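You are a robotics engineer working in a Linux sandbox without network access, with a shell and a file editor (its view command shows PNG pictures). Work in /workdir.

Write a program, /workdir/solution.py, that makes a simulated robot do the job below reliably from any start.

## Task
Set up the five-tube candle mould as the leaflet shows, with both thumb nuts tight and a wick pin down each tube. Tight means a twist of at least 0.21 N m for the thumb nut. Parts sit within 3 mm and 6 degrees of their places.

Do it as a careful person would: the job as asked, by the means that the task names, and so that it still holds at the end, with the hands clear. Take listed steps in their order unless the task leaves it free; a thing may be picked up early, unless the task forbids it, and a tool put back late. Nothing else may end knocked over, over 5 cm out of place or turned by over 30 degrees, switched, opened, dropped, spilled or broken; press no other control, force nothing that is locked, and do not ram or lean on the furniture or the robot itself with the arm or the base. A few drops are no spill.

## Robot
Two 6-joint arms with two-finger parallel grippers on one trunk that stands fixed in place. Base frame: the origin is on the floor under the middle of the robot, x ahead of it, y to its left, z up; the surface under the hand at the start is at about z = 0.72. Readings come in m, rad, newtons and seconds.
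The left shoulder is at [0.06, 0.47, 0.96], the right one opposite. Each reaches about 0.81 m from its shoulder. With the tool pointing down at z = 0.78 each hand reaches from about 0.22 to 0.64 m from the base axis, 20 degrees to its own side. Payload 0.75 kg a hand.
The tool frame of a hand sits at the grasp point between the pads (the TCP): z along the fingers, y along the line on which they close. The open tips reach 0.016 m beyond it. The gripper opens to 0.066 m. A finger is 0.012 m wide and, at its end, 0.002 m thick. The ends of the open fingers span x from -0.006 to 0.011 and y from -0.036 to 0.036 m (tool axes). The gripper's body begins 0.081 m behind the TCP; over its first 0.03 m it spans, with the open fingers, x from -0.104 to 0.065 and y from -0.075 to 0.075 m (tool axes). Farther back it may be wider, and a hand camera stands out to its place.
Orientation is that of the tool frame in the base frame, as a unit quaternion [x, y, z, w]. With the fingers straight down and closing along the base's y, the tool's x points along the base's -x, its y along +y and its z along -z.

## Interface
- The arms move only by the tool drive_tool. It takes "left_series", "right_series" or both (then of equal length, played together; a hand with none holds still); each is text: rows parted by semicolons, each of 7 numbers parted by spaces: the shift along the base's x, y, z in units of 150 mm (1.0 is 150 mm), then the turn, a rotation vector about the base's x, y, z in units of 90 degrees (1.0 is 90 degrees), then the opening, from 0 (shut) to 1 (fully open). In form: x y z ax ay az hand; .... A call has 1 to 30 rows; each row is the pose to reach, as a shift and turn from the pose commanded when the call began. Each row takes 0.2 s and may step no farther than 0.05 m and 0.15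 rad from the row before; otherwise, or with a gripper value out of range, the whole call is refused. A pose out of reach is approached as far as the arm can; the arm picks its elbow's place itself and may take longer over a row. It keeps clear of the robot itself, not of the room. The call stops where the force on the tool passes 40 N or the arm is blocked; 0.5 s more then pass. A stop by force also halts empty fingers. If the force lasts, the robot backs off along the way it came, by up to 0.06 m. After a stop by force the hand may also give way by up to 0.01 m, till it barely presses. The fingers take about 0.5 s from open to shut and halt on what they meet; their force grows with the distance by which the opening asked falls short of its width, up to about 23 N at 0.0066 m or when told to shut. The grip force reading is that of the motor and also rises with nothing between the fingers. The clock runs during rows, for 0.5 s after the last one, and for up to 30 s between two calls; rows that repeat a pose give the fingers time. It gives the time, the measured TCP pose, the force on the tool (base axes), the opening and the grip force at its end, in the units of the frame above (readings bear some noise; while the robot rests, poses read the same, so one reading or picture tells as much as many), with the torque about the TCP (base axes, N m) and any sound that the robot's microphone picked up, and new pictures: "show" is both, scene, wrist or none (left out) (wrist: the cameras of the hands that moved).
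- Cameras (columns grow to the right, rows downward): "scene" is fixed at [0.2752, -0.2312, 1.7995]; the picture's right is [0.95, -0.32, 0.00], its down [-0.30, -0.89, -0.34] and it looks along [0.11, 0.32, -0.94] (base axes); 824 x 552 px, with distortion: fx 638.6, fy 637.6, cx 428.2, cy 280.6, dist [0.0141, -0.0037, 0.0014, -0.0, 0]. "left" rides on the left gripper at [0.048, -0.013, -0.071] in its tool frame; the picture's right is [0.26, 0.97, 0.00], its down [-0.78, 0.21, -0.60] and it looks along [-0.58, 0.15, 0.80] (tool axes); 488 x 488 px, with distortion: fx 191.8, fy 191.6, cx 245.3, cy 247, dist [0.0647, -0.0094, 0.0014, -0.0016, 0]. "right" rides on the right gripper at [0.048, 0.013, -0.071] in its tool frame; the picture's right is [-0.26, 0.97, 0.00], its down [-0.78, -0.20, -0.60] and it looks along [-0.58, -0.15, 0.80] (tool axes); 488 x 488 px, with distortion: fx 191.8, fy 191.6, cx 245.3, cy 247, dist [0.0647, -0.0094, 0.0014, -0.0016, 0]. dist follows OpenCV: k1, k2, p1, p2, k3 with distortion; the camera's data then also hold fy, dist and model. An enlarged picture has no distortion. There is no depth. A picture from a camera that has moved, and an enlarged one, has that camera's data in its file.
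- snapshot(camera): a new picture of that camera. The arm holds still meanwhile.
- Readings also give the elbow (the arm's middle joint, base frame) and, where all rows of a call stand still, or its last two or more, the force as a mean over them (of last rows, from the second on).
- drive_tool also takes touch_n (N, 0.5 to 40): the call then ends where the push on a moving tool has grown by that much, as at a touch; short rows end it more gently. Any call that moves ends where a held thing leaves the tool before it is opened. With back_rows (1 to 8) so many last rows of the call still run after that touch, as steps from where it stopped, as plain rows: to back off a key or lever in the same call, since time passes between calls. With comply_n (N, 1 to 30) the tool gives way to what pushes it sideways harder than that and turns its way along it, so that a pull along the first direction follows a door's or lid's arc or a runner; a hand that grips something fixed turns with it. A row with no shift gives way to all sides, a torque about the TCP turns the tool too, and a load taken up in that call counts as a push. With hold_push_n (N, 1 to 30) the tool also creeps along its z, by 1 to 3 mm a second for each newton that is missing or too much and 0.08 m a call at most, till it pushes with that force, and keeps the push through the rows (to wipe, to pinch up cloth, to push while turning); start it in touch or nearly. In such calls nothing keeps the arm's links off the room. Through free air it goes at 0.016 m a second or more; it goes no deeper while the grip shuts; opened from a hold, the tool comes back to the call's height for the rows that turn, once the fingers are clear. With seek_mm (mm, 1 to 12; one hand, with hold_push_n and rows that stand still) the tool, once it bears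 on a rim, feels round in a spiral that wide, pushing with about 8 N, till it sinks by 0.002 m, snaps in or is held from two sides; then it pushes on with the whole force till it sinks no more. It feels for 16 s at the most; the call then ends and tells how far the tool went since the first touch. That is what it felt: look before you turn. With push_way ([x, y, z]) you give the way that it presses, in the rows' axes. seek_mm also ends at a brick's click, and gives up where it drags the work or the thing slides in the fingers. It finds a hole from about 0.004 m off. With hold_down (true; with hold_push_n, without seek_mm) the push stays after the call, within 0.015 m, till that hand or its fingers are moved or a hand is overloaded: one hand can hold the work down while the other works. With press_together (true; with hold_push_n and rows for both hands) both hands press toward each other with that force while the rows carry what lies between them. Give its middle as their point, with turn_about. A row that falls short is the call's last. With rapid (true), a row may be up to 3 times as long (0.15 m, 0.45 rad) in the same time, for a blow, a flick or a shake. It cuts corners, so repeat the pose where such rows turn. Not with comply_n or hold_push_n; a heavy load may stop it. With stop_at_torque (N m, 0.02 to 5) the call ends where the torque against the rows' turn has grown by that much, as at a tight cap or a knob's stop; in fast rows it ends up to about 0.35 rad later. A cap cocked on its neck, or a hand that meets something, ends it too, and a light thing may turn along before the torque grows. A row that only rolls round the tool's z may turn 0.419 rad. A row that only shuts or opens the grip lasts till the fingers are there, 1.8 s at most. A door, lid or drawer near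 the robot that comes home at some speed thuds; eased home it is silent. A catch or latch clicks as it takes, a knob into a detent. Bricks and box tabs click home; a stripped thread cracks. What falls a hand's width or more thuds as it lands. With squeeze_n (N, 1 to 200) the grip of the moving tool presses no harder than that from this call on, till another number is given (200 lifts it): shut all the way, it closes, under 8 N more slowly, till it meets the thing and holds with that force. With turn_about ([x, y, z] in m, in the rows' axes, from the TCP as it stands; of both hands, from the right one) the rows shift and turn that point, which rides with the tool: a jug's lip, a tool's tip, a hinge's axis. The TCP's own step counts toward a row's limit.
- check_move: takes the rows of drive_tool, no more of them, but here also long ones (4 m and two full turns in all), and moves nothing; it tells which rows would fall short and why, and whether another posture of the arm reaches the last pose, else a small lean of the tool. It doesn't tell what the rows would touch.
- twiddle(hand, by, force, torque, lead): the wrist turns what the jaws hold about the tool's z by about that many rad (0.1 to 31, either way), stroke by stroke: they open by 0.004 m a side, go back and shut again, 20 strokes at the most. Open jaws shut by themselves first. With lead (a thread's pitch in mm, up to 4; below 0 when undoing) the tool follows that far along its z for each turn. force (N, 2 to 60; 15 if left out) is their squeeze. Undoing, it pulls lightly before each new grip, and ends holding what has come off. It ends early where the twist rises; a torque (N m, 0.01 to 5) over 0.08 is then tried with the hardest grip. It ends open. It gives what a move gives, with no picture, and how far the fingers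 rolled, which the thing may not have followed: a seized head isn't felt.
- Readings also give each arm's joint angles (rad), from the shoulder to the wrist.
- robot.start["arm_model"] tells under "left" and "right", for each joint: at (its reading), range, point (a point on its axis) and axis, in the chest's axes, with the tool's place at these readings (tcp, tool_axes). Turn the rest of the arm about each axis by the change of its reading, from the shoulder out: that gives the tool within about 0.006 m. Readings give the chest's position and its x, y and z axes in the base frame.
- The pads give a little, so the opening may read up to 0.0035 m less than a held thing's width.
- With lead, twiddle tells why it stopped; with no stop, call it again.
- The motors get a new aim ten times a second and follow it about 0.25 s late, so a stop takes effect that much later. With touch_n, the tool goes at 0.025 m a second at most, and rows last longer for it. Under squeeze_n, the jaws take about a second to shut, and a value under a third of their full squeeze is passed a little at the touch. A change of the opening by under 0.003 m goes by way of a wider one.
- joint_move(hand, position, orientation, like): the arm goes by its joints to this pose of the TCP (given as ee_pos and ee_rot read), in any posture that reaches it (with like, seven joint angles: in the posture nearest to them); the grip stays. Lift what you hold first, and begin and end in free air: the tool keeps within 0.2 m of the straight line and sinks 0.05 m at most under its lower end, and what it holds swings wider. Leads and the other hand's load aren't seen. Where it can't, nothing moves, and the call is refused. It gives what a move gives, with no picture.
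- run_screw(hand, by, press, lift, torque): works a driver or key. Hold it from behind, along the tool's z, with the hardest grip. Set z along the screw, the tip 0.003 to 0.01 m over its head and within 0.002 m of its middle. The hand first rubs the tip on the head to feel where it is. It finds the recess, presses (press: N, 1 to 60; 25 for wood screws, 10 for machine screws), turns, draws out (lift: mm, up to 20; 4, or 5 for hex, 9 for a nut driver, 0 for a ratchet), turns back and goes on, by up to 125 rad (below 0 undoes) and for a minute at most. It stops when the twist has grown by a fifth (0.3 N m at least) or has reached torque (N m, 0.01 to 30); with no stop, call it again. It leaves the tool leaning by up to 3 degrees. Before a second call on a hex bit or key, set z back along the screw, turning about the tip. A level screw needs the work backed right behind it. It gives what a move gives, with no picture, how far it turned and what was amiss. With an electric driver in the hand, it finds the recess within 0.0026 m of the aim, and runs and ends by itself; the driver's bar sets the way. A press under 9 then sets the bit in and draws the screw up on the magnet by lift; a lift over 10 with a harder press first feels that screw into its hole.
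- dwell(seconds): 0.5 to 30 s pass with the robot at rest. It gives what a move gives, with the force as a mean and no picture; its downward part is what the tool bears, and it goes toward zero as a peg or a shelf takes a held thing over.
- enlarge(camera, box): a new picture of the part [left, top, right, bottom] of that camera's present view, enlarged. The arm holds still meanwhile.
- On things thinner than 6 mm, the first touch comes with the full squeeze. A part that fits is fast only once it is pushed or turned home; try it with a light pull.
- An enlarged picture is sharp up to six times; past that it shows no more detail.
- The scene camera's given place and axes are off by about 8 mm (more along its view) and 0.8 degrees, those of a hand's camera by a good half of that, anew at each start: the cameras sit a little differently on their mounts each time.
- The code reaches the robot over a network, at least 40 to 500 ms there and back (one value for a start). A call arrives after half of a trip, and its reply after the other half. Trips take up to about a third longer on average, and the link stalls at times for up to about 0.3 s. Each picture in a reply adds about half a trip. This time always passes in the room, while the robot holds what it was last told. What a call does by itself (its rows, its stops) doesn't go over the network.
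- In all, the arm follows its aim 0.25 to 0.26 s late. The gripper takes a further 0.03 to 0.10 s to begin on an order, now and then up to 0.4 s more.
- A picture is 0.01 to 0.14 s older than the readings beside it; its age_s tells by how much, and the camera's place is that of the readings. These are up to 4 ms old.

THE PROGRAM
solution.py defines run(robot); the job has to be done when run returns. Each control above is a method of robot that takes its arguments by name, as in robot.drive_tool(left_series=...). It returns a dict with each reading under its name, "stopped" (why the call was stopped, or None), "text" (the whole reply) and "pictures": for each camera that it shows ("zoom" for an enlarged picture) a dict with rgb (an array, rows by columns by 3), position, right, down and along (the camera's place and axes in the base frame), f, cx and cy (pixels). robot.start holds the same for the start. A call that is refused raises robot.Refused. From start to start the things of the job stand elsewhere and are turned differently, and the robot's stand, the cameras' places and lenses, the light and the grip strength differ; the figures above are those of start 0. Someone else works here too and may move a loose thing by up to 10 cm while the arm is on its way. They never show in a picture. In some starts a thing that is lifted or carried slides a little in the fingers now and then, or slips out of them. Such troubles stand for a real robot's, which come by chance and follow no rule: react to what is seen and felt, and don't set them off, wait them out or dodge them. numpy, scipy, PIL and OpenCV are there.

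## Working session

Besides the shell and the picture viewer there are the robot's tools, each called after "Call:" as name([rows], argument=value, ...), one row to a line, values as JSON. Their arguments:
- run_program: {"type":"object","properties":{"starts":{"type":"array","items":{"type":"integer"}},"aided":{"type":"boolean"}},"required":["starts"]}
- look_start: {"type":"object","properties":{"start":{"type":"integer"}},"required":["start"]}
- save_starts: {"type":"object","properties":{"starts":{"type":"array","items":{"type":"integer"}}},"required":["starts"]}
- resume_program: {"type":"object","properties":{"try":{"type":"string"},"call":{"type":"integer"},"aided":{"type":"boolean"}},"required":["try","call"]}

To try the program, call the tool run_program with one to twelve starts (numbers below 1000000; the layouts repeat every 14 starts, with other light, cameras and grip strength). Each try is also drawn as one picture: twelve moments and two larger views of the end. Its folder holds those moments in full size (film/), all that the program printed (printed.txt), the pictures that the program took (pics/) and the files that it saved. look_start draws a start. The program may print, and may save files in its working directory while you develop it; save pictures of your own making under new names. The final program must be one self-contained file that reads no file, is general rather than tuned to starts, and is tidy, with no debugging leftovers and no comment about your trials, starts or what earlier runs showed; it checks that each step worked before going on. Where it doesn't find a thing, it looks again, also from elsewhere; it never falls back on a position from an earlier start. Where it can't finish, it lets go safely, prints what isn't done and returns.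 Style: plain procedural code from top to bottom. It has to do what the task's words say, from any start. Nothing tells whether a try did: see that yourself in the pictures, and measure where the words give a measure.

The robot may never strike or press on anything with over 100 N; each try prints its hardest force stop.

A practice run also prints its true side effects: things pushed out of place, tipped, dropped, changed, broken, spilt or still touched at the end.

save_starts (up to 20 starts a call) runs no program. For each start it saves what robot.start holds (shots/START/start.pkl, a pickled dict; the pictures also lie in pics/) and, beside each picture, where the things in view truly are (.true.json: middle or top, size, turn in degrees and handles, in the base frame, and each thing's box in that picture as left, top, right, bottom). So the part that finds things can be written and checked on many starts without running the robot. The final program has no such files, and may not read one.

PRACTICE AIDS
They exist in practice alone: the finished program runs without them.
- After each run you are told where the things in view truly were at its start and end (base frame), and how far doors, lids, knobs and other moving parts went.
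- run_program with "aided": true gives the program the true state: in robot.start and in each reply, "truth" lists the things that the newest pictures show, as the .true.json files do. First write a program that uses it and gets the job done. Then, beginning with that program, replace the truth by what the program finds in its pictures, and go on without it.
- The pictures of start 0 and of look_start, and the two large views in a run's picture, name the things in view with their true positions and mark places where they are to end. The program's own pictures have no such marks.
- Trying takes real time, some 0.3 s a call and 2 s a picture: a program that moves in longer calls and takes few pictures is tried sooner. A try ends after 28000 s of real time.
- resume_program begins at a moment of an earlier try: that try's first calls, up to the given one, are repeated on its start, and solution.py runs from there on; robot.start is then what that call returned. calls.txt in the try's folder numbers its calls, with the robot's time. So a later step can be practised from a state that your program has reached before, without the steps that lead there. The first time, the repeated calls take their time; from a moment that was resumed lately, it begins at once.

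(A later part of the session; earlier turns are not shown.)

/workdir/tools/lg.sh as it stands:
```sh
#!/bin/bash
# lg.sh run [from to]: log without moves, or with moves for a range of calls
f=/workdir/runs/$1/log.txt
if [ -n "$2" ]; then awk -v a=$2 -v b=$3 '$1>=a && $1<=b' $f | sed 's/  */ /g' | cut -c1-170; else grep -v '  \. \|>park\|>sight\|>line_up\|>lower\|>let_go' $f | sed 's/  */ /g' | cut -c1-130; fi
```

```bash
cd /workdir; cat src/50_find.py
```

```text
# ---------------------------------------------------------------- finding things on the table

COUNT = {"base": 1, "trough": 1, "bar": 1, "rack": 1, "block": 1, "cup": 4, "seal": 5, "nut": 2, "tube": 5, "pin": 5}

# Range of hue (degrees) and of saturation by which a kind of thing is known.
COLOURS = {"base": (170, 300, 0.0, 0.6), "trough": (80, 175, 0.07, 1), "bar": (255, 335, 0.05, 1),
           "rack": (10, 70, 0.0, 1), "block": (10, 70, 0.0, 1), "cup": (0, 45, 0.0, 1), "seal": (335, 375, 0.4, 1),
           "pin": (195, 250, 0.2, 1), "nut": (34, 75, 0.0, 1), "tube": (0, 360, 0.0, 0.3)}

# The ways a thing can rest, upright first: its pose over a point of the table, the height of its clearest edges
# and, where it has fallen over, its holds: how far along, how high, and with the fingers turned how far from crosswise.
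LYING, ON_SIDE, UPSIDE_DOWN = turn("y", 90 * DEG), turn("x", 90 * DEG), turn("x", 180 * DEG)
RESTS = {kind: [(np.eye(4), height, [])] for kind, height in (
    ("base", 16), ("trough", 22), ("bar", 22), ("rack", 20), ("block", 50), ("cup", 35), ("seal", 30), ("nut", 14),
    ("tube", 80))}
RESTS["pin"] = [(shift(z=4), 126, []),
                (shift(-62, 0, 1) @ turn("y", 87 * DEG), 8, [(x, 6, 0) for x in (-20, -5, 10, 25)])]
RESTS["tube"] += [(shift(-40, 0, 12) @ LYING, 12, [(-32, 12, 0), (-20, 12, 0)])]
RESTS["seal"] += [(shift(-14, 0, 13) @ LYING, 13, [(-10, 13, 0)]),
                  (shift(z=30) @ UPSIDE_DOWN, 29, [(0, 27, yaw) for yaw in range(0, 180, 30)])]
RESTS["nut"] += [(shift(-9, 0, 13.8) @ LYING, 14, [(0, 14, 0)]),
                 (shift(z=14) @ UPSIDE_DOWN, 12, [(0, 8, yaw) for yaw in range(0, 180, 30)])]
RESTS["bar"] += [(shift(0, 18, 9) @ ON_SIDE, 15, [(x, z, 0) for x in range(-80, 81, 20) for z in (9, 14)]),
                 (shift(z=22) @ UPSIDE_DOWN, 8, [(x, 7, 0) for x in range(-80, 81, 20)]
                  + [(x, 18.5, yaw) for x in POSTS for yaw in (60, 90, 120)])]


def bed_of(thing):
    """The frame on the table over which a thing rests, x along it."""
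    return thing["pose"] @ inv(RESTS[thing["kind"]][thing["rest"]][0])


def colour_mask(rgb, kind):
    low, high, pale, strong = COLOURS[kind]
    hue, saturation, value = cv2.split(cv2.cvtColor(rgb.astype("f4") / 255, cv2.COLOR_RGB2HSV))
    tinted = ((hue - low) % 360 <= high - low) & (saturation >= pale) & (saturation <= strong) & (value > 0.02)
    washed_out = (value > 0.93) & (saturation < 0.1) & (kind in ("bar", "nut", "rack", "block"))
    return tinted | washed_out | (value < 0.6) & (saturation < 0.1) & (value > 0.02) & (kind == "base")


def coloured(kind, points):
    return points[:, 2] > (100 if kind == "pin" else -1)


def colour_share(pic, thing):
    """How much of a thing's area in the picture has its colour; of a pin, the head counts."""
    area, points = np.zeros(pic["rgb"].shape[:2], "u1"), points_of(thing["kind"], np.eye(4))
    points = apply(thing["pose"], points[coloured(thing["kind"], points)])
    cv2.fillConvexPoly(area, cv2.convexHull(project(pic, points).astype("i4")), 1)
    return (area & colour_mask(pic["rgb"], thing["kind"])).sum() / (area.sum() + 1)


def top_view(pic, z, step):
    """The picture laid onto a level plane (rows along x, columns along y), and the points of its pixels."""
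    (x0, y0), (x1, y1) = pic.get("area", ((130, -600), (880, 680)))
    x, y = np.meshgrid(np.arange(x0, x1, step), np.arange(y0, y1, step), indexing="ij")
    points = np.dstack([x, y, np.full(x.shape, z)])
    pixel = norm(points[len(x) // 2].mean(0) - pic["pose"][:3, 3]) / pic["f"]
    smooth = cv2.GaussianBlur(pic["rgb"], (0, 0), max(0.3, 0.35 * step / pixel))
    return cv2.remap(smooth, project(pic, points).astype("f4"), None, cv2.INTER_LINEAR), points


def template(kind, T, eye, step):
    """Kernels for the edge directions and the coloured area of a thing, as seen on the level plane through the origin."""
    form, local_eye = SHAPES[kind], apply(inv(T), eye)
    flatten = np.vstack([np.eye(2), -eye[:2] / eye[2]])
    edges = outline(form, local_eye)
    if lean_of(T) > 1:
        edges = edges[~hidden(edges[:, :3], local_eye, form["solids"], -0.15)]
        edges = edges[np.unique(apply(T, edges[:, :3]) @ flatten // 2, axis=0, return_index=True)[1]]
    else:
        edges = edges[np.abs(apply(T, edges[:, :3])[:, 2] - 4.25) < 9.75]
    cells = (apply(T, edges[:, :3]) @ flatten / step).round().astype("i4")
    half = np.abs(cells).max() + 1
    cells += half
    angles = 2 * np.arctan2(*(edges[:, 3:] @ T[:3, :3].T @ flatten).T[::-1])
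    kernel = np.zeros((3, 2 * half + 1, 2 * half + 1), "f4")
    np.add.at(kernel[0], tuple(cells.T), np.cos(angles) / len(cells))
    np.add.at(kernel[1], tuple(cells.T), -np.sin(angles) / len(cells))
    cv2.fillConvexPoly(kernel[2], cv2.convexHull(cells[coloured(kind, edges), ::-1].copy()), 1)
    return kernel


def changed_parts(pic):
    """A mask of where the scene camera's picture differs from the first one, with a margin."""
    first = WORLD.setdefault("first overview", pic)
    scale = pic["f"] / first["f"]
    before = cv2.warpAffine(first["rgb"], np.c_[np.eye(2) * scale, pic["centre"] - first["centre"] * scale], pic["rgb"].shape[1::-1])
    change = np.log((cv2.blur(pic["rgb"], (3, 3)) + np.float32(25)) / (cv2.blur(before, (3, 3)) + np.float32(25)))
    change = np.abs(change - cv2.blur(change, (121, 121))).max(2) > 0.16
    margin = int(20 * pic["f"] / norm((pic["pose"] - base_pose())[:3, 3]))
    return cv2.blur(change.astype("f4"), (2 * margin + 1,) * 2) > 0.005


def may_have_fallen(kind, pose):
    """Whether the scene camera has seen a change where a part would lie, or can't see that place of the work area."""
    pic = WORLD["overview"]
    pixels = project(pic, apply(pose, visible_edges(pic, SHAPES[kind], pose, THINGS)[:, :3])).astype(int)
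    return pic["changed"][pixels[:, 1], pixels[:, 0]].mean() > 0.4 if len(pixels) > 20 else abs(pose[1, 3] - 45) < 525


def candidates(pic, kind, known, n, way=0):
    """The n likeliest poses of a thing that rests in the given way, by edges that no known thing explains."""
    rest, height, _ = RESTS[kind][way]
    z, lying = WORLD["table"] + height, abs(rest[2, 2]) < 0.5
    step = 2.5 if COUNT[kind] == 1 else 1.5 if lying else 1.0
    view, points = top_view(pic, z, step)
    field = edge_directions(view, 0.7)
    for thing in known:
        edges = visible_edges(pic, SHAPES[thing["kind"]], thing["pose"])
        ends = np.stack([apply(thing["pose"], edges[:, :3] + s * edges[:, 3:]) for s in (-2, 2)], 1)
        cells = (onto_plane(pic, project(pic, ends), z) - points[0, 0])[..., 1::-1] / step
        cv2.polylines(field, list(cells.round().astype("i4")), False, (0, 0), 2)
    eye = pic["pose"][:3, 3] - points.mean((0, 1)) if way else np.array([0.01, 0.01, 1000.0])
    if lying or kind in ("rack", "block"):
        yaws = np.arange(0, 360, 4)
    else:
        yaws = np.arange(0, 180, 2) if COUNT[kind] == 1 else [0]
    colour = colour_mask(view, kind).astype("f4")
    best, best_yaw = np.full(colour.shape, -1, "f4"), np.zeros(colour.shape)
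    for yaw in np.multiply(yaws, DEG):
        kernel = template(kind, shift(z=-height) @ turn("z", yaw) @ rest, eye, step)
        share = cv2.filter2D(colour, -1, kernel[2] / kernel[2].sum())
        votes = sum(cv2.filter2D(field[..., i], -1, kernel[i]) for i in (0, 1)) * np.minimum(0.3 + 1.4 * share, 1)
        best_yaw[votes > best] = yaw
        best = np.maximum(best, votes)
    on_table = (points[..., 0] > STAND_EDGE[0] - 12) & (points[..., 0] < LEAFLET_X + 140)
    peaks = np.argwhere((best == maximum_filter(best, 15)) & (best > 0.25) & on_table)
    poses = [shift(*points[p][:2], WORLD["table"]) @ turn("z", best_yaw[p]) @ rest
             for p in sorted(map(tuple, peaks), key=lambda p: -best[p])[:100]]
    return [pose for pose in poses if not way or may_have_fallen(kind, pose)][:n]


def of_kind(kind):
    return [t for t in THINGS if t["kind"] == kind]


def loose(kind=None):
    return [t for t in THINGS if t["slot"] is None and kind in (None, t["kind"])]


def forget(thing):
    THINGS[:] = besides(thing)
    WORLD["lost"].append(thing)


def besides(thing):
    return [t for t in THINGS if t is not thing]


def base_pose():
    return of_kind("base")[0]["pose"]


def mould_shape():
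    return merged([(t["kind"], t["seat"]) for t in THINGS if t["slot"] is not None])


def set_base(pose):
    for thing in THINGS:
        if thing["slot"] is not None:
            thing["pose"] = pose @ thing["seat"]


def middle_of(kind, pose):
    points = points_of(kind, pose)
    return (points.min(0) + points.max(0)) / 2


def impossible(kind, pose):
    """Whether a thing at this pose would reach into the table or a known thing, be a drawing, or a pin on its tip."""
    points, (x, y, _) = points_of(kind, pose), middle_of(kind, pose)
    far_edge = LEAFLET_X + (0 if kind == "tube" and lean_of(pose) > 1 else 70)
    if kind in PARTS and x > far_edge and abs(y) < 260 or points[:, 2].min() < WORLD["table"] - 25:
        return True
    if kind == "pin":
        return lean_of(pose) < 0.5 and any(norm((t["pose"] - pose)[:2, 3]) > 75 for t in of_kind("block"))
    points = np.vstack([points, (points + points.mean(0)) / 2])
    for other in THINGS:
        if lean_of(pose) > 1 or {kind, other["kind"]} not in ({"tube", "rack"}, {"block", "pin"}):
            local = apply(inv(other["pose"]), points + 3 * UP)
            if any(((local @ s[:, :3].T + s[:, 3]).max(1) < -2).sum() > 3 for s in SHAPES[other["kind"]]["solids"]):
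                return True
    return False


def rest_doubt(thing, across, up, pitch=2.0):
    """How far the pose of a resting thing may be off; pitch is for the length of a fallen one."""
    kind = thing["kind"]
    rest, height, _ = RESTS[kind][thing["rest"]]
    spin = 8 if kind == "nut" else 1.5
    if thing["rest"]:
        roll = 0.3 if COUNT[kind] > 1 and abs(rest[2, 2]) < 0.5 else 2.0
        return spread(across, across, 2.5 * up, roll, pitch, spin + 0.5, inv(rest))
    lean = 2.0 if kind == "pin" else 0.4
    return spread(across, across, up, lean, lean, spin, shift(z=height * 0.85))


def seat_fit(pic, kind, slot, others):
    """The best fit of a part in its seat or on its way down there."""
    doubt = spread(1, 1, 1.5, 1.5, 1.5, 8 if kind == "nut" else 0.5, shift(z=PARTS[kind]["hold"]))
    heights = np.arange(0, min(PARTS[kind]["depth"] + THREAD, 40), 4)
    return max((fit([pic], SHAPES[kind], shift(z=height) @ slot_pose(kind, slot), doubt, others, 12) for height in heights),
               key=lambda found: found["score"])


def askew_fit(pic, kind, place):
    """The best fit of a small round part that is seen at a place, whichever way it points and on whatever it lies."""
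    centre, ray = shift(*middle_of(kind, np.eye(4))), pic["pose"][:3, 3] - place
    poses = [shift(*place + ray * lift / ray[2]) @ turn("z", yaw * DEG) @ turn("y", pitch * DEG) @ inv(centre)
             for lift in (2, 18) for pitch in (20, 55, 90, 135) for yaw in range(0, 360, 40)]
    for size, keep in ((1, 6), (0.5, 2), (0.3, 1)):
        fits = [fit([pic], SHAPES[kind], T, spread(6, 6, 6, 14, 14, 3, centre) * size ** 2, THINGS, 12) for T in poses]
        fits = sorted(fits, key=lambda found: -found["score"] * min(found["count"], 70))[:keep]
        poses = [found["pose"] for found in fits]
    lean = lean_of(poses[0])
    return dict(fits[0], kind=kind, slot=None, rest=int(lean > 55 * DEG) + int(lean > 135 * DEG), score=fits[0]["score"] - 0.05)


def search(pic, kind, thorough):
    """Where things of a kind may be that aren't known yet, best first; a thorough search also tries fallen and seated ones."""
    hits = []
    for way in range(len(RESTS[kind]) if thorough else 1):
        for pose in candidates(pic, kind, THINGS, 4 if thorough else COUNT[kind] + 7, way):
            thing = {"kind": kind, "pose": pose, "rest": way, "slot": None}
            found = fit([pic], SHAPES[kind], pose, rest_doubt(thing, 2, 1 if way else 2.5), THINGS, 8)
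            if way and kind in ("pin", "bar", "trough") and found["score"] < 0.6:
                leaning = fit([pic], SHAPES[kind], pose, rest_doubt(thing, 9, 9, 12), THINGS, 100)
                found = leaning if leaning["score"] > found["score"] + 0.1 else found
            thing.update(found)
            if not impossible(kind, thing["pose"]) and not (way and kind == "pin" and colour_share(pic, thing) < 0.2):
                hits.append(thing)
    for slot in open_slots(kind) if thorough else ():
        hits.append(dict(seat_fit(pic, kind, slot, THINGS), kind=kind, rest=0, slot=None))
    for pin in [t for t in WORLD["lost"] if t["kind"] == kind == "pin" and "home" in t and not t["rest"]][-1:]:
        for height in (20, 40):
            stuck = fit([pic], SHAPES[kind], shift(z=height) @ pin["home"], spread(1.5, 1.5, 6, 6, 6, 1), THINGS, 100)
            hits.append(dict(stuck, kind=kind, rest=0, slot=None))
    if "tool" in pic and kind in ("seal", "nut") and all(hit["score"] < 0.58 for hit in hits):
        hits = [hit for hit in hits if colour_share(pic, hit) > 0.25]
        for hit in sorted(hits, key=lambda hit: -hit["score"] * colour_share(pic, hit))[:1]:
            found = askew_fit(pic, kind, middle_of(kind, hit["pose"]))
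            if colour_share(pic, found) > 0.5 and may_have_fallen(kind, found["pose"]):
                hits.append(found)
    hits = [hit for hit in hits if hit["count"] > max(24, (0.12 if hit["rest"] else 0.25) * len(SHAPES[kind]["edges"]))]
    return sorted(hits, key=lambda hit: -hit["score"])


def least_score(thing):
    """The score from which a fit shows that a thing is there; lying down, the bright parts mirror the table."""
    return 0.38 if thing["rest"] and thing["kind"] in ("pin", "tube") else 0.48


def in_plain_view(pic, thing):
    form, pose = SHAPES[thing["kind"]], thing["pose"]
    return (in_frame(pic, project(pic, points_of(thing["kind"], pose))).all()
            and len(visible_edges(pic, form, pose, besides(thing))) > 0.4 * len(form["edges"]))


def take_stock(pic):
    """Check the loose things and bare seals that the picture should show, and search it for what is missing.

    A part that has been lost may have fallen over, so only a hand's camera is trusted to find it again.
    """
    for seal in of_kind("seal"):
        if seal["slot"] in open_slots("tube") and "tool" not in pic and in_plain_view(pic, seal):
            if seat_fit(pic, "seal", seal["slot"], besides(seal))["score"] < 0.45:
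                forget(seal)
    for thing in loose():
        if in_plain_view(pic, thing) and all(ARM[hand]["held"] is not thing for hand in HANDS):
            found = fit([pic], SHAPES[thing["kind"]], thing["pose"], rest_doubt(thing, 2.5, 1.5), besides(thing), 8)
            thing["pose"] = found["pose"]
            if found["score"] < least_score(thing) - 0.15 * ("tool" in pic):
                forget(thing)
    for kind, count in COUNT.items():
        close = "tool" in pic and kind in PARTS
        if len(of_kind(kind)) < count and (close or not any(t["kind"] == kind in PARTS for t in WORLD["lost"])):
            for hit in search(pic, kind, close):
                apart = [norm(middle_of(kind, hit["pose"]) - middle_of(kind, t["pose"])) for t in of_kind(kind)]
                if hit["score"] > least_score(hit) and len(apart) < count and min(apart, default=99) > 20:
                    THINGS.append(dict(hit, eye=pic["pose"][:3, 3]))


def find_mould(pic):
    form, pose = mould_shape(), base_pose()
    doubt = spread(4, 4, 0.3, 0.05, 0.05, 1.5)
    fits = [fit([pic], form, pose, doubt, loose())]
    if fits[0]["score"] < 0.4:
        for T in candidates(pic, "base", loose(), 4):
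            fits.append(fit([pic], form, T @ turn("z", np.pi * round(yaw_of(inv(T) @ pose) / np.pi)), doubt, loose()))
    found = max(fits, key=lambda f: f["score"])
    if found["score"] >= 0.4:
        set_base(upright(found["pose"]))


def table_points():
    x, y = np.meshgrid(np.arange(190, 780, 15), np.arange(-480, 570, 15))
    return np.c_[x.ravel(), y.ravel(), np.full(x.size, WORLD["table"] + 20)]


def overview():
    for hand in HANDS:
        park(hand)
        if ARM[hand]["held"]:
            ARM[hand]["held"]["pose"] = tool_pose(hand) @ ARM[hand]["held"]["in_hand"]
    WORLD["overview"] = mosaic("scene", table_points(), 3)
    return WORLD["overview"]


def nearest_hand(pose):
    return min(HANDS, key=lambda hand: norm(pose[:2, 3] - ARM[hand]["shoulder"][:2]))


def hover(hand, place):
    """Bring the hand's camera high over a place on the table."""
    outward = np.arctan2(*(place[:2] - ARM[hand]["shoulder"][:2])[::-1])
    tools = shift(*place[:2], WORLD["table"]) @ turn("z", outward) @ turn("y", np.arange(0, -60, -5) * DEG) @ DOWN
    tools = raised(tools @ shift(40, 0, -270), FULL_GAP)
    park(HANDS[hand == "left"])
    rise(hand)
    ARM[hand]["gap"] = FULL_GAP
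    travel(hand, tools[np.minimum(joint_room(hand, inverse(hand, tools)), 0.1).argmax()])


def look_closer(place, reach=170):
    """Take stock of the table round a place with the camera of the nearer hand."""
    hand = nearest_hand(shift(*place))
    hover(hand, place)
    take_stock(dict(look_at(hand, place, reach), area=(place[:2] - 1.5 * reach, place[:2] + 1.5 * reach)))


def missing():
    return [kind for kind in PARTS if len(of_kind(kind)) < COUNT[kind]]


def survey():
    """Find out how things stand; what the scene camera misses or only suspects is sought with the hands' cameras."""
    pic = overview()
    pic["changed"] = changed_parts(pic)
    find_mould(pic)
    take_stock(pic)
    if any(ARM[hand]["held"] for hand in HANDS):
        return
    suspects = [hit for kind in missing() for hit in search(pic, kind, True)[:3] if hit["score"] > 0.25]
    mistaken = [middle_of(t["kind"], t["pose"]) for t in WORLD["lost"] if t["rest"]]
    suspects.sort(key=lambda hit: sum(norm(middle_of(hit["kind"], hit["pose"]) - place) < 40 for place in mistaken))
    suspects += [t for t in WORLD["lost"] if t["kind"] in missing()][-2:] + of_kind("base")
    places = [(middle_of(t["kind"], t["pose"]), 45 + np.ptp(SHAPES[t["kind"]]["edges"], axis=0).max() / 2) for t in suspects]
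    grid = [np.array([x, y, WORLD["table"]]) for x in (300, 470, 640) for y in (-380, -130, 130, 380)]
    for place, reach in places + [(p, 170) for p in sorted(grid, key=lambda p: norm(p - places[0][0]))]:
        if missing():
            look_closer(place, reach)
```

```bash
cd /workdir; grep -n 'PRINT\|STEP' runs/028_start99/log.txt | tail -24 | cut -c1-140
```

```text
790: 498  735.2 STEP bar
877: 547  794.9 STEP nut
1102: 722 1120.7 STEP nut
1335: 908 1454.3 STEP pin
1440: 977 1541.9 STEP pin
1519:1022 1599.2 STEP pin
1600:1069 1658.5 STEP pin
1676:1111 1712.3 STEP pin
1791:1176 1821.1 PRINT Setback: the mould is not where it was
1797:1178 1823.8 PRINT Setback: the right arm was stopped: stopped in row 4 (right hand): the force on the tool passed its limit at 40 N (th
1809:1191 1838.3 PRINT Setback: the pin has left the fingers
2007:1237 1958.2 STEP pin
2008:1237 1958.2 PRINT Setback: no pin is in sight
2153:1282 2076.3 STEP pin
2154:1282 2076.3 PRINT Setback: no pin is in sight
2233:1300 2115.1 PRINT Setback: the pin is not where it was
2312:1318 2150.8 PRINT Setback: the pin is not where it was
2374:1336 2184.3 PRINT Setback: the pin is not where it was
2500:1364 2248.7 PRINT Setback: the pin is not where it was
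2575:1384 2287.0 PRINT Setback: the pin is not where it was
2725:1431 2403.7 STEP pin
2726:1431 2403.7 PRINT Setback: no pin is in sight
2788:1449 2441.1 PRINT Setback: the pin is not where it was
2792:1450 2445.2 PRINT Not done; still to be fitted: pin
```

```bash
cd /workdir; tools/lg.sh 028_start99 1111 1192 | cut -c1-150
```

```text
1111 1712.3 fit f403 score 0.62 n 69 d [-0. -0.1 0.5 0.2 0. -0. ]
1111 1712.3 STEP pin
1111 1712.3 >take right pin@[ 507. -181. 724.] [ 508. -182.1 850.2]/4
1111 1712.3 >park left
1112 1713.6 . dr r [335.6 -34. 911.6] e [-0.3 -0.4 0.1] [-0.1 0. 0. ] F [ 0. -1. -6.] Mz -0.08 g 19.8 f 0 
1113 1716.4 . dr r [ 509.6 -181.1 912.2] e [1.6 1.1 0. ] [ 0.1 0. -0.1] F [-10. -6. -0.] Mz -0.08 g 26.6 f 0 
1114 1717.1 . dr r [ 509.5 -181.9 902.5] e [1.4 0.4 2.3] [ 0.2 -0.4 -0. ] F [2. 2. 3.] Mz -0.07 g 26.6 f 0 
1115 1717.1 fit f404 score 0.64 n 91 d [-0.8 -0.2 0.3 0.2 -0.3 -0. ]
1116 1718.7 . dr r [ 505.6 -183.9 872.9] e [-1.1 -1. 0.4] [ 0. -0. 0.2] F [1. 1. 3.] Mz -0.07 g 26.6 f 0 
1117 1718.7 fit f405 score 0.64 n 95 d [ 0.6 -0.2 0.1 0.1 -0.2 -0. ]
1117 1718.7 >line_up right [ 506.8 -183.1 850.6]/4 ([ 3. 0. 10.]) 0 1.00 [ 0.01 -0.01 1. ]
1118 1720.3 . dr r [ 507.1 -183.8 859.2] e [ 0.2 -0.6 -1.4] [-0.2 0. -0. ] F [4. 1. 2.] Mz 0.07 g 26.6 f 0 
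1119 1721.6 . dr r [ 506.6 -183.7 851.4] e [-0.2 -0.5 -0. ] [-0.2 0. -0.2] F [-2. -2. 2.] Mz 0.05 g 26.6 f 0 
1120 1723.6 . dr r [ 505.7 -183.4 850.1] e [-1.2 -0.2 -1.3] [-0.2 0.2 -0.2] F [-3. -3. 3.] Mz 0.05 g 12.6 f 2 
1121 1724.9 . dr r [ 507.1 -182.1 865.4] e [ 0.3 0.9 -0.2] [0. 0.3 0.2] F [ 0. 2. -6.] Mz -0.04 g 12.6 f 2 
1122 1726.5 . dr r [ 506. -183.5 885. ] e [-0.8 -0.5 -0.7] [0.1 0.1 0.1] F [-2. -1. -5.] Mz 0.04 g 12.5 f 2 
1123 1728.0 . dr r [ 506.9 -183.3 904.7] e [ 0.1 -0.2 -0.9] [ 0.1 -0.2 0.1] F [ 0. -0. -5.] Mz 0.08 g 12.5 f 2 
1124 1729.0 . dr r [ 508.9 -183.1 907.7] e [ 2.1 -0. 2.1] [ 0. -0.7 0.1] F [ 8. 6. -1.] Mz 0.07 g 11.8 f 22 
1124 1729.0 >sight_held right
1125 1729.0 fit f406 score 0.66 n 116 d [-0.2 -0.6 0.4 -0.6 0.7 -0. ]
1125 1729.0 fit f407 score 0.64 n 115 d [ 0.5 -0.3 2.9 -0.7 1. -0. ]
1125 1729.0 fit f408 score 0.54 n 120 d [ 2.5 0.4 -0.2 0.1 -1.2 0. ]
1125 1729.0 fit f409 score 0.61 n 119 d [-1. -0.9 -1.5 -0.4 0.3 0. ]
1125 1729.0 >set_in right -80
1126 1731.5 . dr r [ 506.9 -184.2 1019.6] e [-2.1 -1.1 -1.5] [-0.1 0.2 -0.1] F [-13. -9. -7.] Mz 0.06 g 11.8 f 22 
1127 1734.0 . dr r [ 333.6 -72.5 1022.4] e [1.6 0.7 1.3] [ 0.2 0.1 -0.3] F [ 9. 11. 4.] Mz 0.09 g 11.8 f 22 
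1127 1734.0 >sight_held right
1128 1734.0 fit f410 score 0.67 n 116 d [-0.1 -0.1 0.3 -0. 0. 0. ]
1128 1734.0 fit f411 score 0.63 n 115 d [ 0.7 0.2 1.9 -0.2 0.4 -0. ]
1128 1734.0 fit f412 score 0.50 n 118 d [ 2.4 0.8 -0.2 0.5 -1.5 0. ]
1128 1734.0 fit f413 score 0.63 n 118 d [-0.8 -0.3 -1.6 0.2 -0.4 0. ]
1128 1734.0 >sight_seat right -80 [332. -73.1 875.2]/3
1129 1735.3 . dr r [ 331.9 -73.3 1002.4] e [-0.2 -0.2 -0.6] [-0.1 -0.1 0.1] F [ 8. 11. 3.] Mz 0.0 g 11.8 f 22 
1129 1735.3 >sight_mould right [331.6 -73.6 854.6]/0
1130 1735.3 fit f414 score 0.58 n 539 d [ 0.3 -0.3 -0. -0.1 0.1 -0. ]
1130 1735.3 >sight_held right
1131 1735.3 fit f415 score 0.70 n 116 d [-0.2 0. 0.2 0.1 0. -0. ]
1131 1735.3 fit f416 score 0.66 n 115 d [ 0.7 0.2 1.8 -0.2 0.4 -0. ]
1131 1735.3 fit f417 score 0.55 n 116 d [ 2.1 0.7 0.9 0.2 -0.6 -0. ]
1131 1735.3 fit f418 score 0.65 n 120 d [-0.8 -0.2 -1.9 0.2 -0.4 0. ]
1131 1735.3 >line_up right [332.4 -72.5 874.8]/3 [[ 7.74 -0.13 125.93]] 108.50 0.90
1132 1737.7 . dr r [332.6 -72. 994.1] e [0.2 0.5 0.8] [-0.2 -0. 0.1] F [1. 2. 3.] Mz 0.07 g 11.8 f 22 
1133 1739.3 . dr r [332.4 -71.8 983.9] e [-0.1 0.2 0.3] [0. 0. 0.] F [1. 2. 4.] Mz -0.01 g 11.8 f 22 
1133 1739.3 >lower_deep right [332.4 -72.5 874.8]/3 106 0
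1133 1739.3 >lower right [332.4 -72.5 874.8]/3 [[ 7.74 -0.13 125.93]] 99
1134 1740.7 . dr r [332.4 -72. 978.9] e [-0.1 -0.1 -1.1] [-0.1 0.1 0. ] F [1. 3. 3.] Mz 0.02 g 11.7 f 22 
1135 1742.0 . dr r [332.6 -71.8 975.2] e [0.2 0.2 0.3] [-0.1 0.1 0. ] F [-1. 1. 3.] Mz -0.02 g 11.7 f 22 
1136 1742.8 . dr r [332.8 -71.8 972.4] e [0.2 0. 0. ] [ 0.1 -0.1 -0. ] F [1. 2. 4.] Mz 0.0 g 11.7 f 22 
1136 1742.8 <lower 97.54
1136 1742.8 >straighten right 748.65 106
1136 1742.8 >sight_held right
1137 1742.8 fit f419 score 0.58 n 84 d [-1.1 -0.4 -0.2 -0.2 0.6 0. ]
1137 1742.8 fit f420 score 0.56 n 77 d [ 0. -0.1 1.5 -0.4 0.8 -0. ]
1137 1742.8 fit f421 score 0.40 n 71 d [-2.1 -0.8 0.4 -0.5 1.1 -0. ]
1137 1742.8 fit f422 score 0.44 n 93 d [-3.2 -1. -0.5 -0.4 1.2 0. ]
1137 1742.8 <straighten ([331.7 -72.9 875. ]/4 97.32)
1137 1742.8 >lower right [331.7 -72.9 875. ]/4 [[ 8.94 0.06 126.09]]
1138 1744.9 . dr r [332.8 -70.2 964.5] e [0. 1.6 4.1] [ 0.6 -0.1 -0.1] F [0. 2. 6.] Mz 0.08 g 12.5 f 24 
1139 1747.9 . dr r [331.6 -71.1 960.8] e [-1.2 -0.9 -3.7] [-0.3 0.3 0. ] F [1. 1. 4.] Mz 0.03 g 12.5 f 24 
1140 1750.2 . dr r [334. -71.2 953.4] e [1.5 0.5 4.6] [ 0.4 -0.6 -0.3] F [0. 1. 8.] Mz 0.07 g 9.9 f 23 
1141 1753.1 . dr r [331.8 -73.6 946.4] e [-2.2 -2.3 -7. ] [-0.9 0.7 0.2] F [-1. -0. 1.] Mz 0.08 g 8.7 f 21 
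1142 1755.4 . dr r [330.1 -68.9 933.6] e [-2.4 3.3 -0.8] [0.5 0.2 0.1] F [0. 3. 1.] Mz 0.05 g 2.5 f 24 
1143 1757.2 . dr r [331.4 -68.1 928.1] e [-0.2 2.8 6.5] [ 0.9 -0.4 0.2] F [3. 7. 8.] Mz -0.11 g 1.9 f 24 
1144 1760.1 . dr r [330.3 -69.4 926.1] e [-1.1 -1.3 -2. ] [-0.6 0.2 -0.1] F [-2. 0. 3.] Mz 0.01 g 1.9 f 24 
1145 1763.1 . dr r [329.8 -69.7 925.1] e [-0.5 -0.3 -1. ] [-0.2 0.1 0. ] F [-3. -2. 2.] Mz 0.0 g 1.9 f 24 
1146 1763.8 . dr r [330.6 -69. 924.9] e [0.8 0.8 2.3] [ 0.3 -0.2 -0. ] F [-1. 1. 5.] Mz 0.01 g 1.9 f 24 
1147 1766.8 . dr r [330.4 -69.7 923.3] e [-0.2 -0.7 -1.6] [-0.2 0.1 -0. ] F [-4. -3. 2.] Mz 0.07 g 2.0 f 24 
1148 1769.8 . dr r [330.5 -69.8 922.3] e [ 0.1 -0.1 -0.9] [0. 0.1 0. ] F [1. 4. 4.] Mz 0.07 g 2.0 f 23 
1149 1770.5 . dr r [331.2 -68.9 921.7] e [0.7 0.9 2.1] [ 0.3 -0.2 -0. ] F [1. 4. 6.] Mz 0.03 g 2.0 f 24 
1150 1773.5 . dr r [330.8 -69.2 920.4] e [-0.4 -0.3 -1.4] [-0.1 -0.1 0. ] F [1. 5. 5.] Mz 0.01 g 2.1 f 24 
1150 1773.5 <lower 45.30
1151 1775.2 . dr r [327.9 -77. 928.8] e [ -3.8 -4. -21.5] [-2.3 1.7 0.3] F [ 2. 5. -17.] Mz -0.02 g 2.2 f 24 
1152 1776.8 . dr r [332.7 -73.7 946.1] e [ 1. -0.7 -4.3] [-0.7 0.3 -0.2] F [ 2. 5. -19.] Mz 0.08 g 2.1 f 24 
1152 1776.8 >straighten right 748.65 106
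1152 1776.8 >sight_held right
1153 1776.8 fit f423 score 0.72 n 28 d [-2.4 -1.4 -0. -0.6 1. -0. ]
1153 1776.8 fit f424 score 0.61 n 32 d [-2.5 -1.5 -0.1 -0.6 1. -0. ]
1153 1776.8 fit f425 score 0.54 n 36 d [-3.4 -1.9 -0.2 -0.7 1.2 -0. ]
1153 1776.8 fit f426 score 0.71 n 29 d [-1.8 -1.1 -0. -0.5 0.8 -0. ]
1154 1778.0 . dr r [331.9 -75.2 949.2] e [1. 0.8 3.1] [ 0.3 -0.1 -0. ] F [ 10. 18. -13.] Mz 0.06 g 2.4 f 24 
1154 1778.0 <straighten ([330.9 -76. 875.1]/5 71.04)
1154 1778.0 >lower right [330.9 -76. 875.1]/5 [[ 11.71 0.02 125.93]]
1155 1779.7 . dr r [333.2 -80.1 940.2] e [ 1.9 -4.1 3. ] [-0.1 -0.8 -0.3] F [ 6. 6. -5.] Mz 0.06 g 2.4 f 24 
1156 1780.5 . dr r [333.6 -80.5 939. ] e [ 0.5 -0.5 1.8] [ 0. -0.2 0. ] F [ 5. 4. -4.] Mz 0.07 g 2.2 f 24 
1157 1783.5 . dr r [333.3 -81.4 938.7] e [-0.4 -0.9 -0.3] [-0.1 0.3 -0.1] F [ 1. -1. -8.] Mz 0.02 g 2.2 f 24 
1158 1786.4 . dr r [333.1 -82.5 938.7] e [-0.2 -1.1 -0.1] [-0.3 0.1 0.2] F [-3. -4. -9.] Mz -0.09 g 2.2 f 24 
1159 1789.4 . dr r [333.1 -82. 938.8] e [-0. 0.5 0.2] [ 0.2 0. -0.2] F [-1. -2. -8.] Mz -0.09 g 2.2 f 25 
1160 1792.3 . dr r [333.4 -82.7 938.9] e [ 0.3 -0.7 0. ] [-0.2 -0.1 0.1] F [ -5. -8. -10.] Mz 0.05 g 2.2 f 24 
1161 1795.3 . dr r [334. -82.2 939.2] e [0.7 0.4 0.4] [ 0.1 -0.3 -0.1] F [-2. -3. -8.] Mz 0.12 g 2.2 f 24 
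1161 1795.3 <lower 64.14
1162 1797.1 . dr r [328.7 -73.1 964.1] e [-2.2 2.9 -5.2] [0.2 0.4 0.3] F [ -0. 1. -19.] Mz -0.15 g 2.3 f 24 
1162 1797.1 >straighten right 748.65 106
1162 1797.1 >sight_held right
1163 1797.1 fit f427 score 0.52 n 66 d [-3.9 -4.1 0.2 -1.8 1.7 -0. ]
1163 1797.1 fit f428 score 0.40 n 74 d [-5.6 -5.1 -0.3 -2.1 2.2 -0. ]
1163 1797.1 fit f429 score 0.46 n 50 d [-4.9 -4.7 0.4 -2.1 2.2 -0. ]
1163 1797.1 fit f430 score 0.58 n 57 d [-4.9 -4.3 -0. -1.8 2. -0. ]
1164 1798.8 . dr r [327.2 -74.9 964.6] e [2.4 1.9 0.3] [ 0.1 0.4 -0.2] F [ 11. 16. -13.] Mz -0.09 g 2.8 f 24 
1164 1798.8 <straighten ([324.9 -76.9 870.4]/8 93.96)
1164 1798.8 >lower right [324.9 -76.9 870.4]/8 [[ 17.62 -1.28 120.42]]
1165 1800.6 . dr r [327.3 -78.3 956.5] e [ 0.9 -2.3 3.9] [-0. -0.7 -0.1] F [ 5. 5. -7.] Mz -0.14 g 2.9 f 24 
1166 1801.3 . dr r [327.2 -79.4 954.7] e [-0.1 -1.1 0.4] [-0. 0. -0.1] F [ 5. 6. -7.] Mz 0.07 g 2.4 f 24 
1167 1804.3 . dr r [326.7 -79.9 954.5] e [-0.5 -0.5 -0.1] [0. 0.1 0.1] F [ 1. 2. -8.] Mz 0.07 g 2.4 f 24 
1168 1807.2 . dr r [327. -80.2 954.7] e [ 0.3 -0.3 0.2] [ 0. -0.1 -0.2] F [ 2. 2. -8.] Mz -0.12 g 2.4 f 24 
1169 1810.2 . dr r [326.2 -80.8 954.3] e [-0.8 -0.6 -0.5] [-0.2 0.2 0.2] F [ 0. -2. -9.] Mz 0.04 g 2.5 f 24 
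1170 1811.1 . dr r [327.1 -80.5 954.7] e [0.8 0.3 2.7] [ 0.1 -0.3 0.1] F [ 1. 0. -7.] Mz 0.06 g 2.7 f 24 
1171 1814.0 . dr r [326.5 -81.2 953.9] e [-0.5 -0.7 -0.9] [-0.1 0.2 -0. ] F [-3. -5. -9.] Mz -0.11 g 2.7 f 24 
1172 1817.0 . dr r [326.5 -81.7 953.9] e [-0.1 -0.5 0. ] [-0.2 -0. -0.2] F [ -2. -4. -10.] Mz 0.13 g 2.7 f 24 
1172 1817.0 <lower 83.56
1172 1817.0 <lower_deep 83.56
1173 1819.0 . dr r [324.5 -76.4 980.9] e [-2. 5.3 -9.5] [-0.1 0.8 0.4] F [ 2. 2. -20.] Mz 0.07 g 2.7 f 24 
1174 1820.3 . dr r [327.5 -82.3 990.4] e [ 1. -0.6 0. ] [-0.1 0.2 -0.2] F [ 6. 10. -16.] Mz 0.01 g 2.4 f 24 
1174 1820.3 >sight_seat right -80 [332. -73.1 875.2]/3
1175 1821.1 . dr r [ 332.2 -75.1 1003.8] e [-0.6 -3.2 5.5] [ 0.4 -0.6 0.3] F [ -9. -12. -18.] Mz -0.21 g 2.4 f 23 
1175 1821.1 >sight_mould right [331.8 -73.1 854.6]/0
1176 1821.1 fit f431 score 0.19 n 730 d [-3.4 3.7 -0. -0. -0. -0.4]
1176 1821.1 PRINT Setback: the mould is not where it was
1176 1821.1 >survey
1176 1821.1 >park left
1176 1821.1 >park right
1177 1822.5 . dr r [ 332.1 -74.1 1015.1] e [-0. 1. -1.] [ 0. 0.2 -0.1] F [ -3. -4. -20.] Mz 0.06 g 2.5 f 24 
1178 1823.8 . dr r [ 348.8 -113.2 989.6] e [ 68.8 286.8 -25.5] [ 0.3 -3. 36.4] F [ -8. -13. -12.] Mz -0.11 g 2.5 f 24 stopped in row 4 (right hand): t
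1178 1823.8 PRINT Setback: the right arm was stopped: stopped in row 4 (right hand): the force on the tool passed its limit at 40 N (the readings are 
1178 1823.8 >survey
1178 1823.8 >park left
1178 1823.8 >park right
1179 1825.1 . dr r [ 342.9 -104.5 1010. ] e [-5.8 8.7 -5.7] [0.3 0.5 1.3] F [ -9. -11. -19.] Mz -0.03 g 2.2 f 24 
1180 1825.9 . dr r [ 346.2 -109.9 1010.3] e [-2.6 3.3 -5.4] [-0.4 0.5 0.5] F [ 3. 5. -14.] Mz 0.12 g 2.2 f 24 
1181 1829.2 . dr r [ 283.1 -399.2 1021. ] e [3.1 0.8 6. ] [-0.4 -0.6 -0.2] F [ 9. 5. -12.] Mz 0.13 g 2.6 f 24 
1190 1829.2 >find_mould {}
1190 1829.2 STOCK gone new missing []
1190 1829.2 SET ba0.01/130 tr0.01/238 ba0.02/131 se0.00/0 se0.00/0 se0.00/0 se0.00/0 nu0.02/110 nu0.04/108 tu0.00/0 tu0.00/0 tu0.00/0 tu0.00/0 tu0.00/
1190 1829.2 >put_down right
1191 1838.3 . dr r [ 509.2 -184.4 1022.9] e [ 2.4 -2.8 6.8] [ 0.8 -0.6 -0.4] F [-13. -9. -6.] Mz -0.18 g 0.2 f 22 
1191 1838.3 PRINT Setback: the pin has left the fingers
1191 1838.3 >survey
1191 1838.3 >park left
1191 1838.3 >park right
1192 1839.5 . dr r [ 508.7 -181.4 1022.6] e [1.9 0.2 6.5] [ 1.1 -0.7 0. ] F [-7. -5. -3.] Mz 0.07 g 22.1 f 0 heard: thud, thud, thud, thud
```

```bash
cd /workdir; grep -n 'PRINT\|STEP' runs/028_start109/log.txt | tail -28 | cut -c1-110;  grep -n 'PRINT\|STEP' runs/028_start104/log.txt | tail -36 | head -18| cut -c1-110
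```

```text
279: 187  378.0 STEP seal
399: 270  521.3 STEP tube
451: 298  580.1 STEP tube
510: 333  639.5 STEP tube
562: 361  689.5 STEP tube
616: 391  744.0 STEP tube
684: 437  813.2 STEP trough
766: 484  889.7 STEP bar
851: 530  964.2 STEP nut
1083: 711 1367.8 STEP nut
1355: 929 1829.3 STEP pin
1433: 973 1911.8 STEP pin
1525:1030 2003.9 STEP pin
1606:1077 2082.0 STEP pin
1706:1131 2177.3 PRINT Setback: the pin does not sit in its place
1874:1153 2234.4 PRINT Setback: the pin is not where it was
2027:1174 2291.4 STEP pin
2255:1316 2571.9 PRINT Setback: the pin does not sit in its place
2456:1356 2673.6 PRINT Setback: the left hand does not get to its place
2516:1382 2723.0 PRINT Setback: the left hand does not get to its place
2829:1436 2887.0 PRINT Setback: the pin is not where it was
3117:1488 3046.2 PRINT Setback: the pin is not where it was
3405:1540 3207.2 PRINT Setback: the pin is not where it was
3692:1592 3367.7 PRINT Setback: the pin is not where it was
3976:1644 3527.8 PRINT Setback: the pin is not where it was
4267:1696 3690.2 PRINT Setback: the pin is not where it was
4558:1748 3852.4 PRINT Setback: the pin is not where it was
4562:1749 3859.3 PRINT Not done; still to be fitted: pin, pin
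532: 345  573.4 STEP tube
584: 373  613.3 STEP tube
641: 406  661.3 STEP tube
705: 450  718.1 STEP trough
787: 499  782.2 STEP bar
878: 553  857.1 STEP nut
1100: 725 1183.3 STEP nut
1341: 920 1530.8 STEP pin
1441: 972 1618.3 PRINT Setback: the pin does not sit in its place
1723:1024 1766.2 STEP pin
1906:1129 1945.0 PRINT Setback: the pin does not go in
1960:1163 1987.8 STEP pin
2048:1215 2061.8 STEP pin
2130:1263 2133.4 STEP pin
2272:1343 2269.7 PRINT Setback: the pin does not sit in its place
2610:1395 2417.3 STEP pin
2694:1445 2490.7 STEP pin
2775:1492 2561.7 STEP pin
```

```bash
cd /workdir; python3 tools/mont.py /tmp/a.jpg 3 500 runs/028_start99/f415.jpg runs/028_start99/f419.jpg runs/028_start99/f423.jpg runs/028_start99/f427.jpg runs/028_start99/f431.jpg runs/028_start99/f414.jpg; grep -n "pin\|bar" src/20_shapes.py | head -20; sed -n 1,30p src/70_plan.py
```

```text
83:    "bar": shape(
93:    "pin": shape(
# ---------------------------------------------------------------- planning how to take and set a part
# For each part: where along the base it goes and at what height, how far it slides into its seat and how
# well it must be lined up for that, its width between the fingers, and the height at which the pads take it.

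PARTS = {
    "seal": {"slots": SOCKETS, "seat": 10, "depth": 7, "play": 0.5, "width": 26, "hold": 15.5},
    "tube": {"slots": SOCKETS, "seat": 28, "depth": 12, "play": 0.5, "width": 24, "hold": 62},
    "trough": {"slots": (0,), "seat": 102.6, "depth": 45.5, "play": 0.7, "width": 48, "hold": 11},
    "bar": {"slots": (0,), "seat": 112.6, "depth": 35.5, "play": 0.7, "width": 18, "hold": 17},
    "nut": {"slots": POSTS, "seat": 134.6, "depth": 5.5, "play": 0.5, "width": 27.5, "hold": 9.5},
    "pin": {"slots": SOCKETS, "seat": 28.6, "depth": 106, "play": 0.9, "width": 13, "hold": 116},
}
THREAD, PITCH, TIGHT, WRIST_FRICTION = 8.0, 1.25, 0.21, 0.16
PAD = np.array([3.0, 0.0, 10.0])
TAKE_ROOM, LEAVE_ROOM, NEAR_HOME = 14, 7, 3.2


def slot_pose(kind, slot):
    return base_pose() @ shift(slot, 0, PARTS[kind]["seat"])


def grasps(kind, centre=0):
    """Tool poses in the part's frame that take it, and how awkward each is. A pin's tip has to stay in view."""
    if COUNT[kind] == 1:
        rolls = range(-32, 33, 8) if kind == "bar" else range(-12, 13, 4)
        ways = [(x, 0, tilt, roll) for x in range(-80, 81, 20) for tilt in range(-42, 43, 7) for roll in rolls]
    else:
        tilts = range(-48, 7, 3) if kind == "pin" else range(-56, 57, 4)
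        ways = [(0, higher, tilt, 0) for tilt in tilts for higher in ((0, 9) if kind in ("seal", "tube") else (0,))]
    x, higher, tilt, roll = np.array(ways, float).T
```

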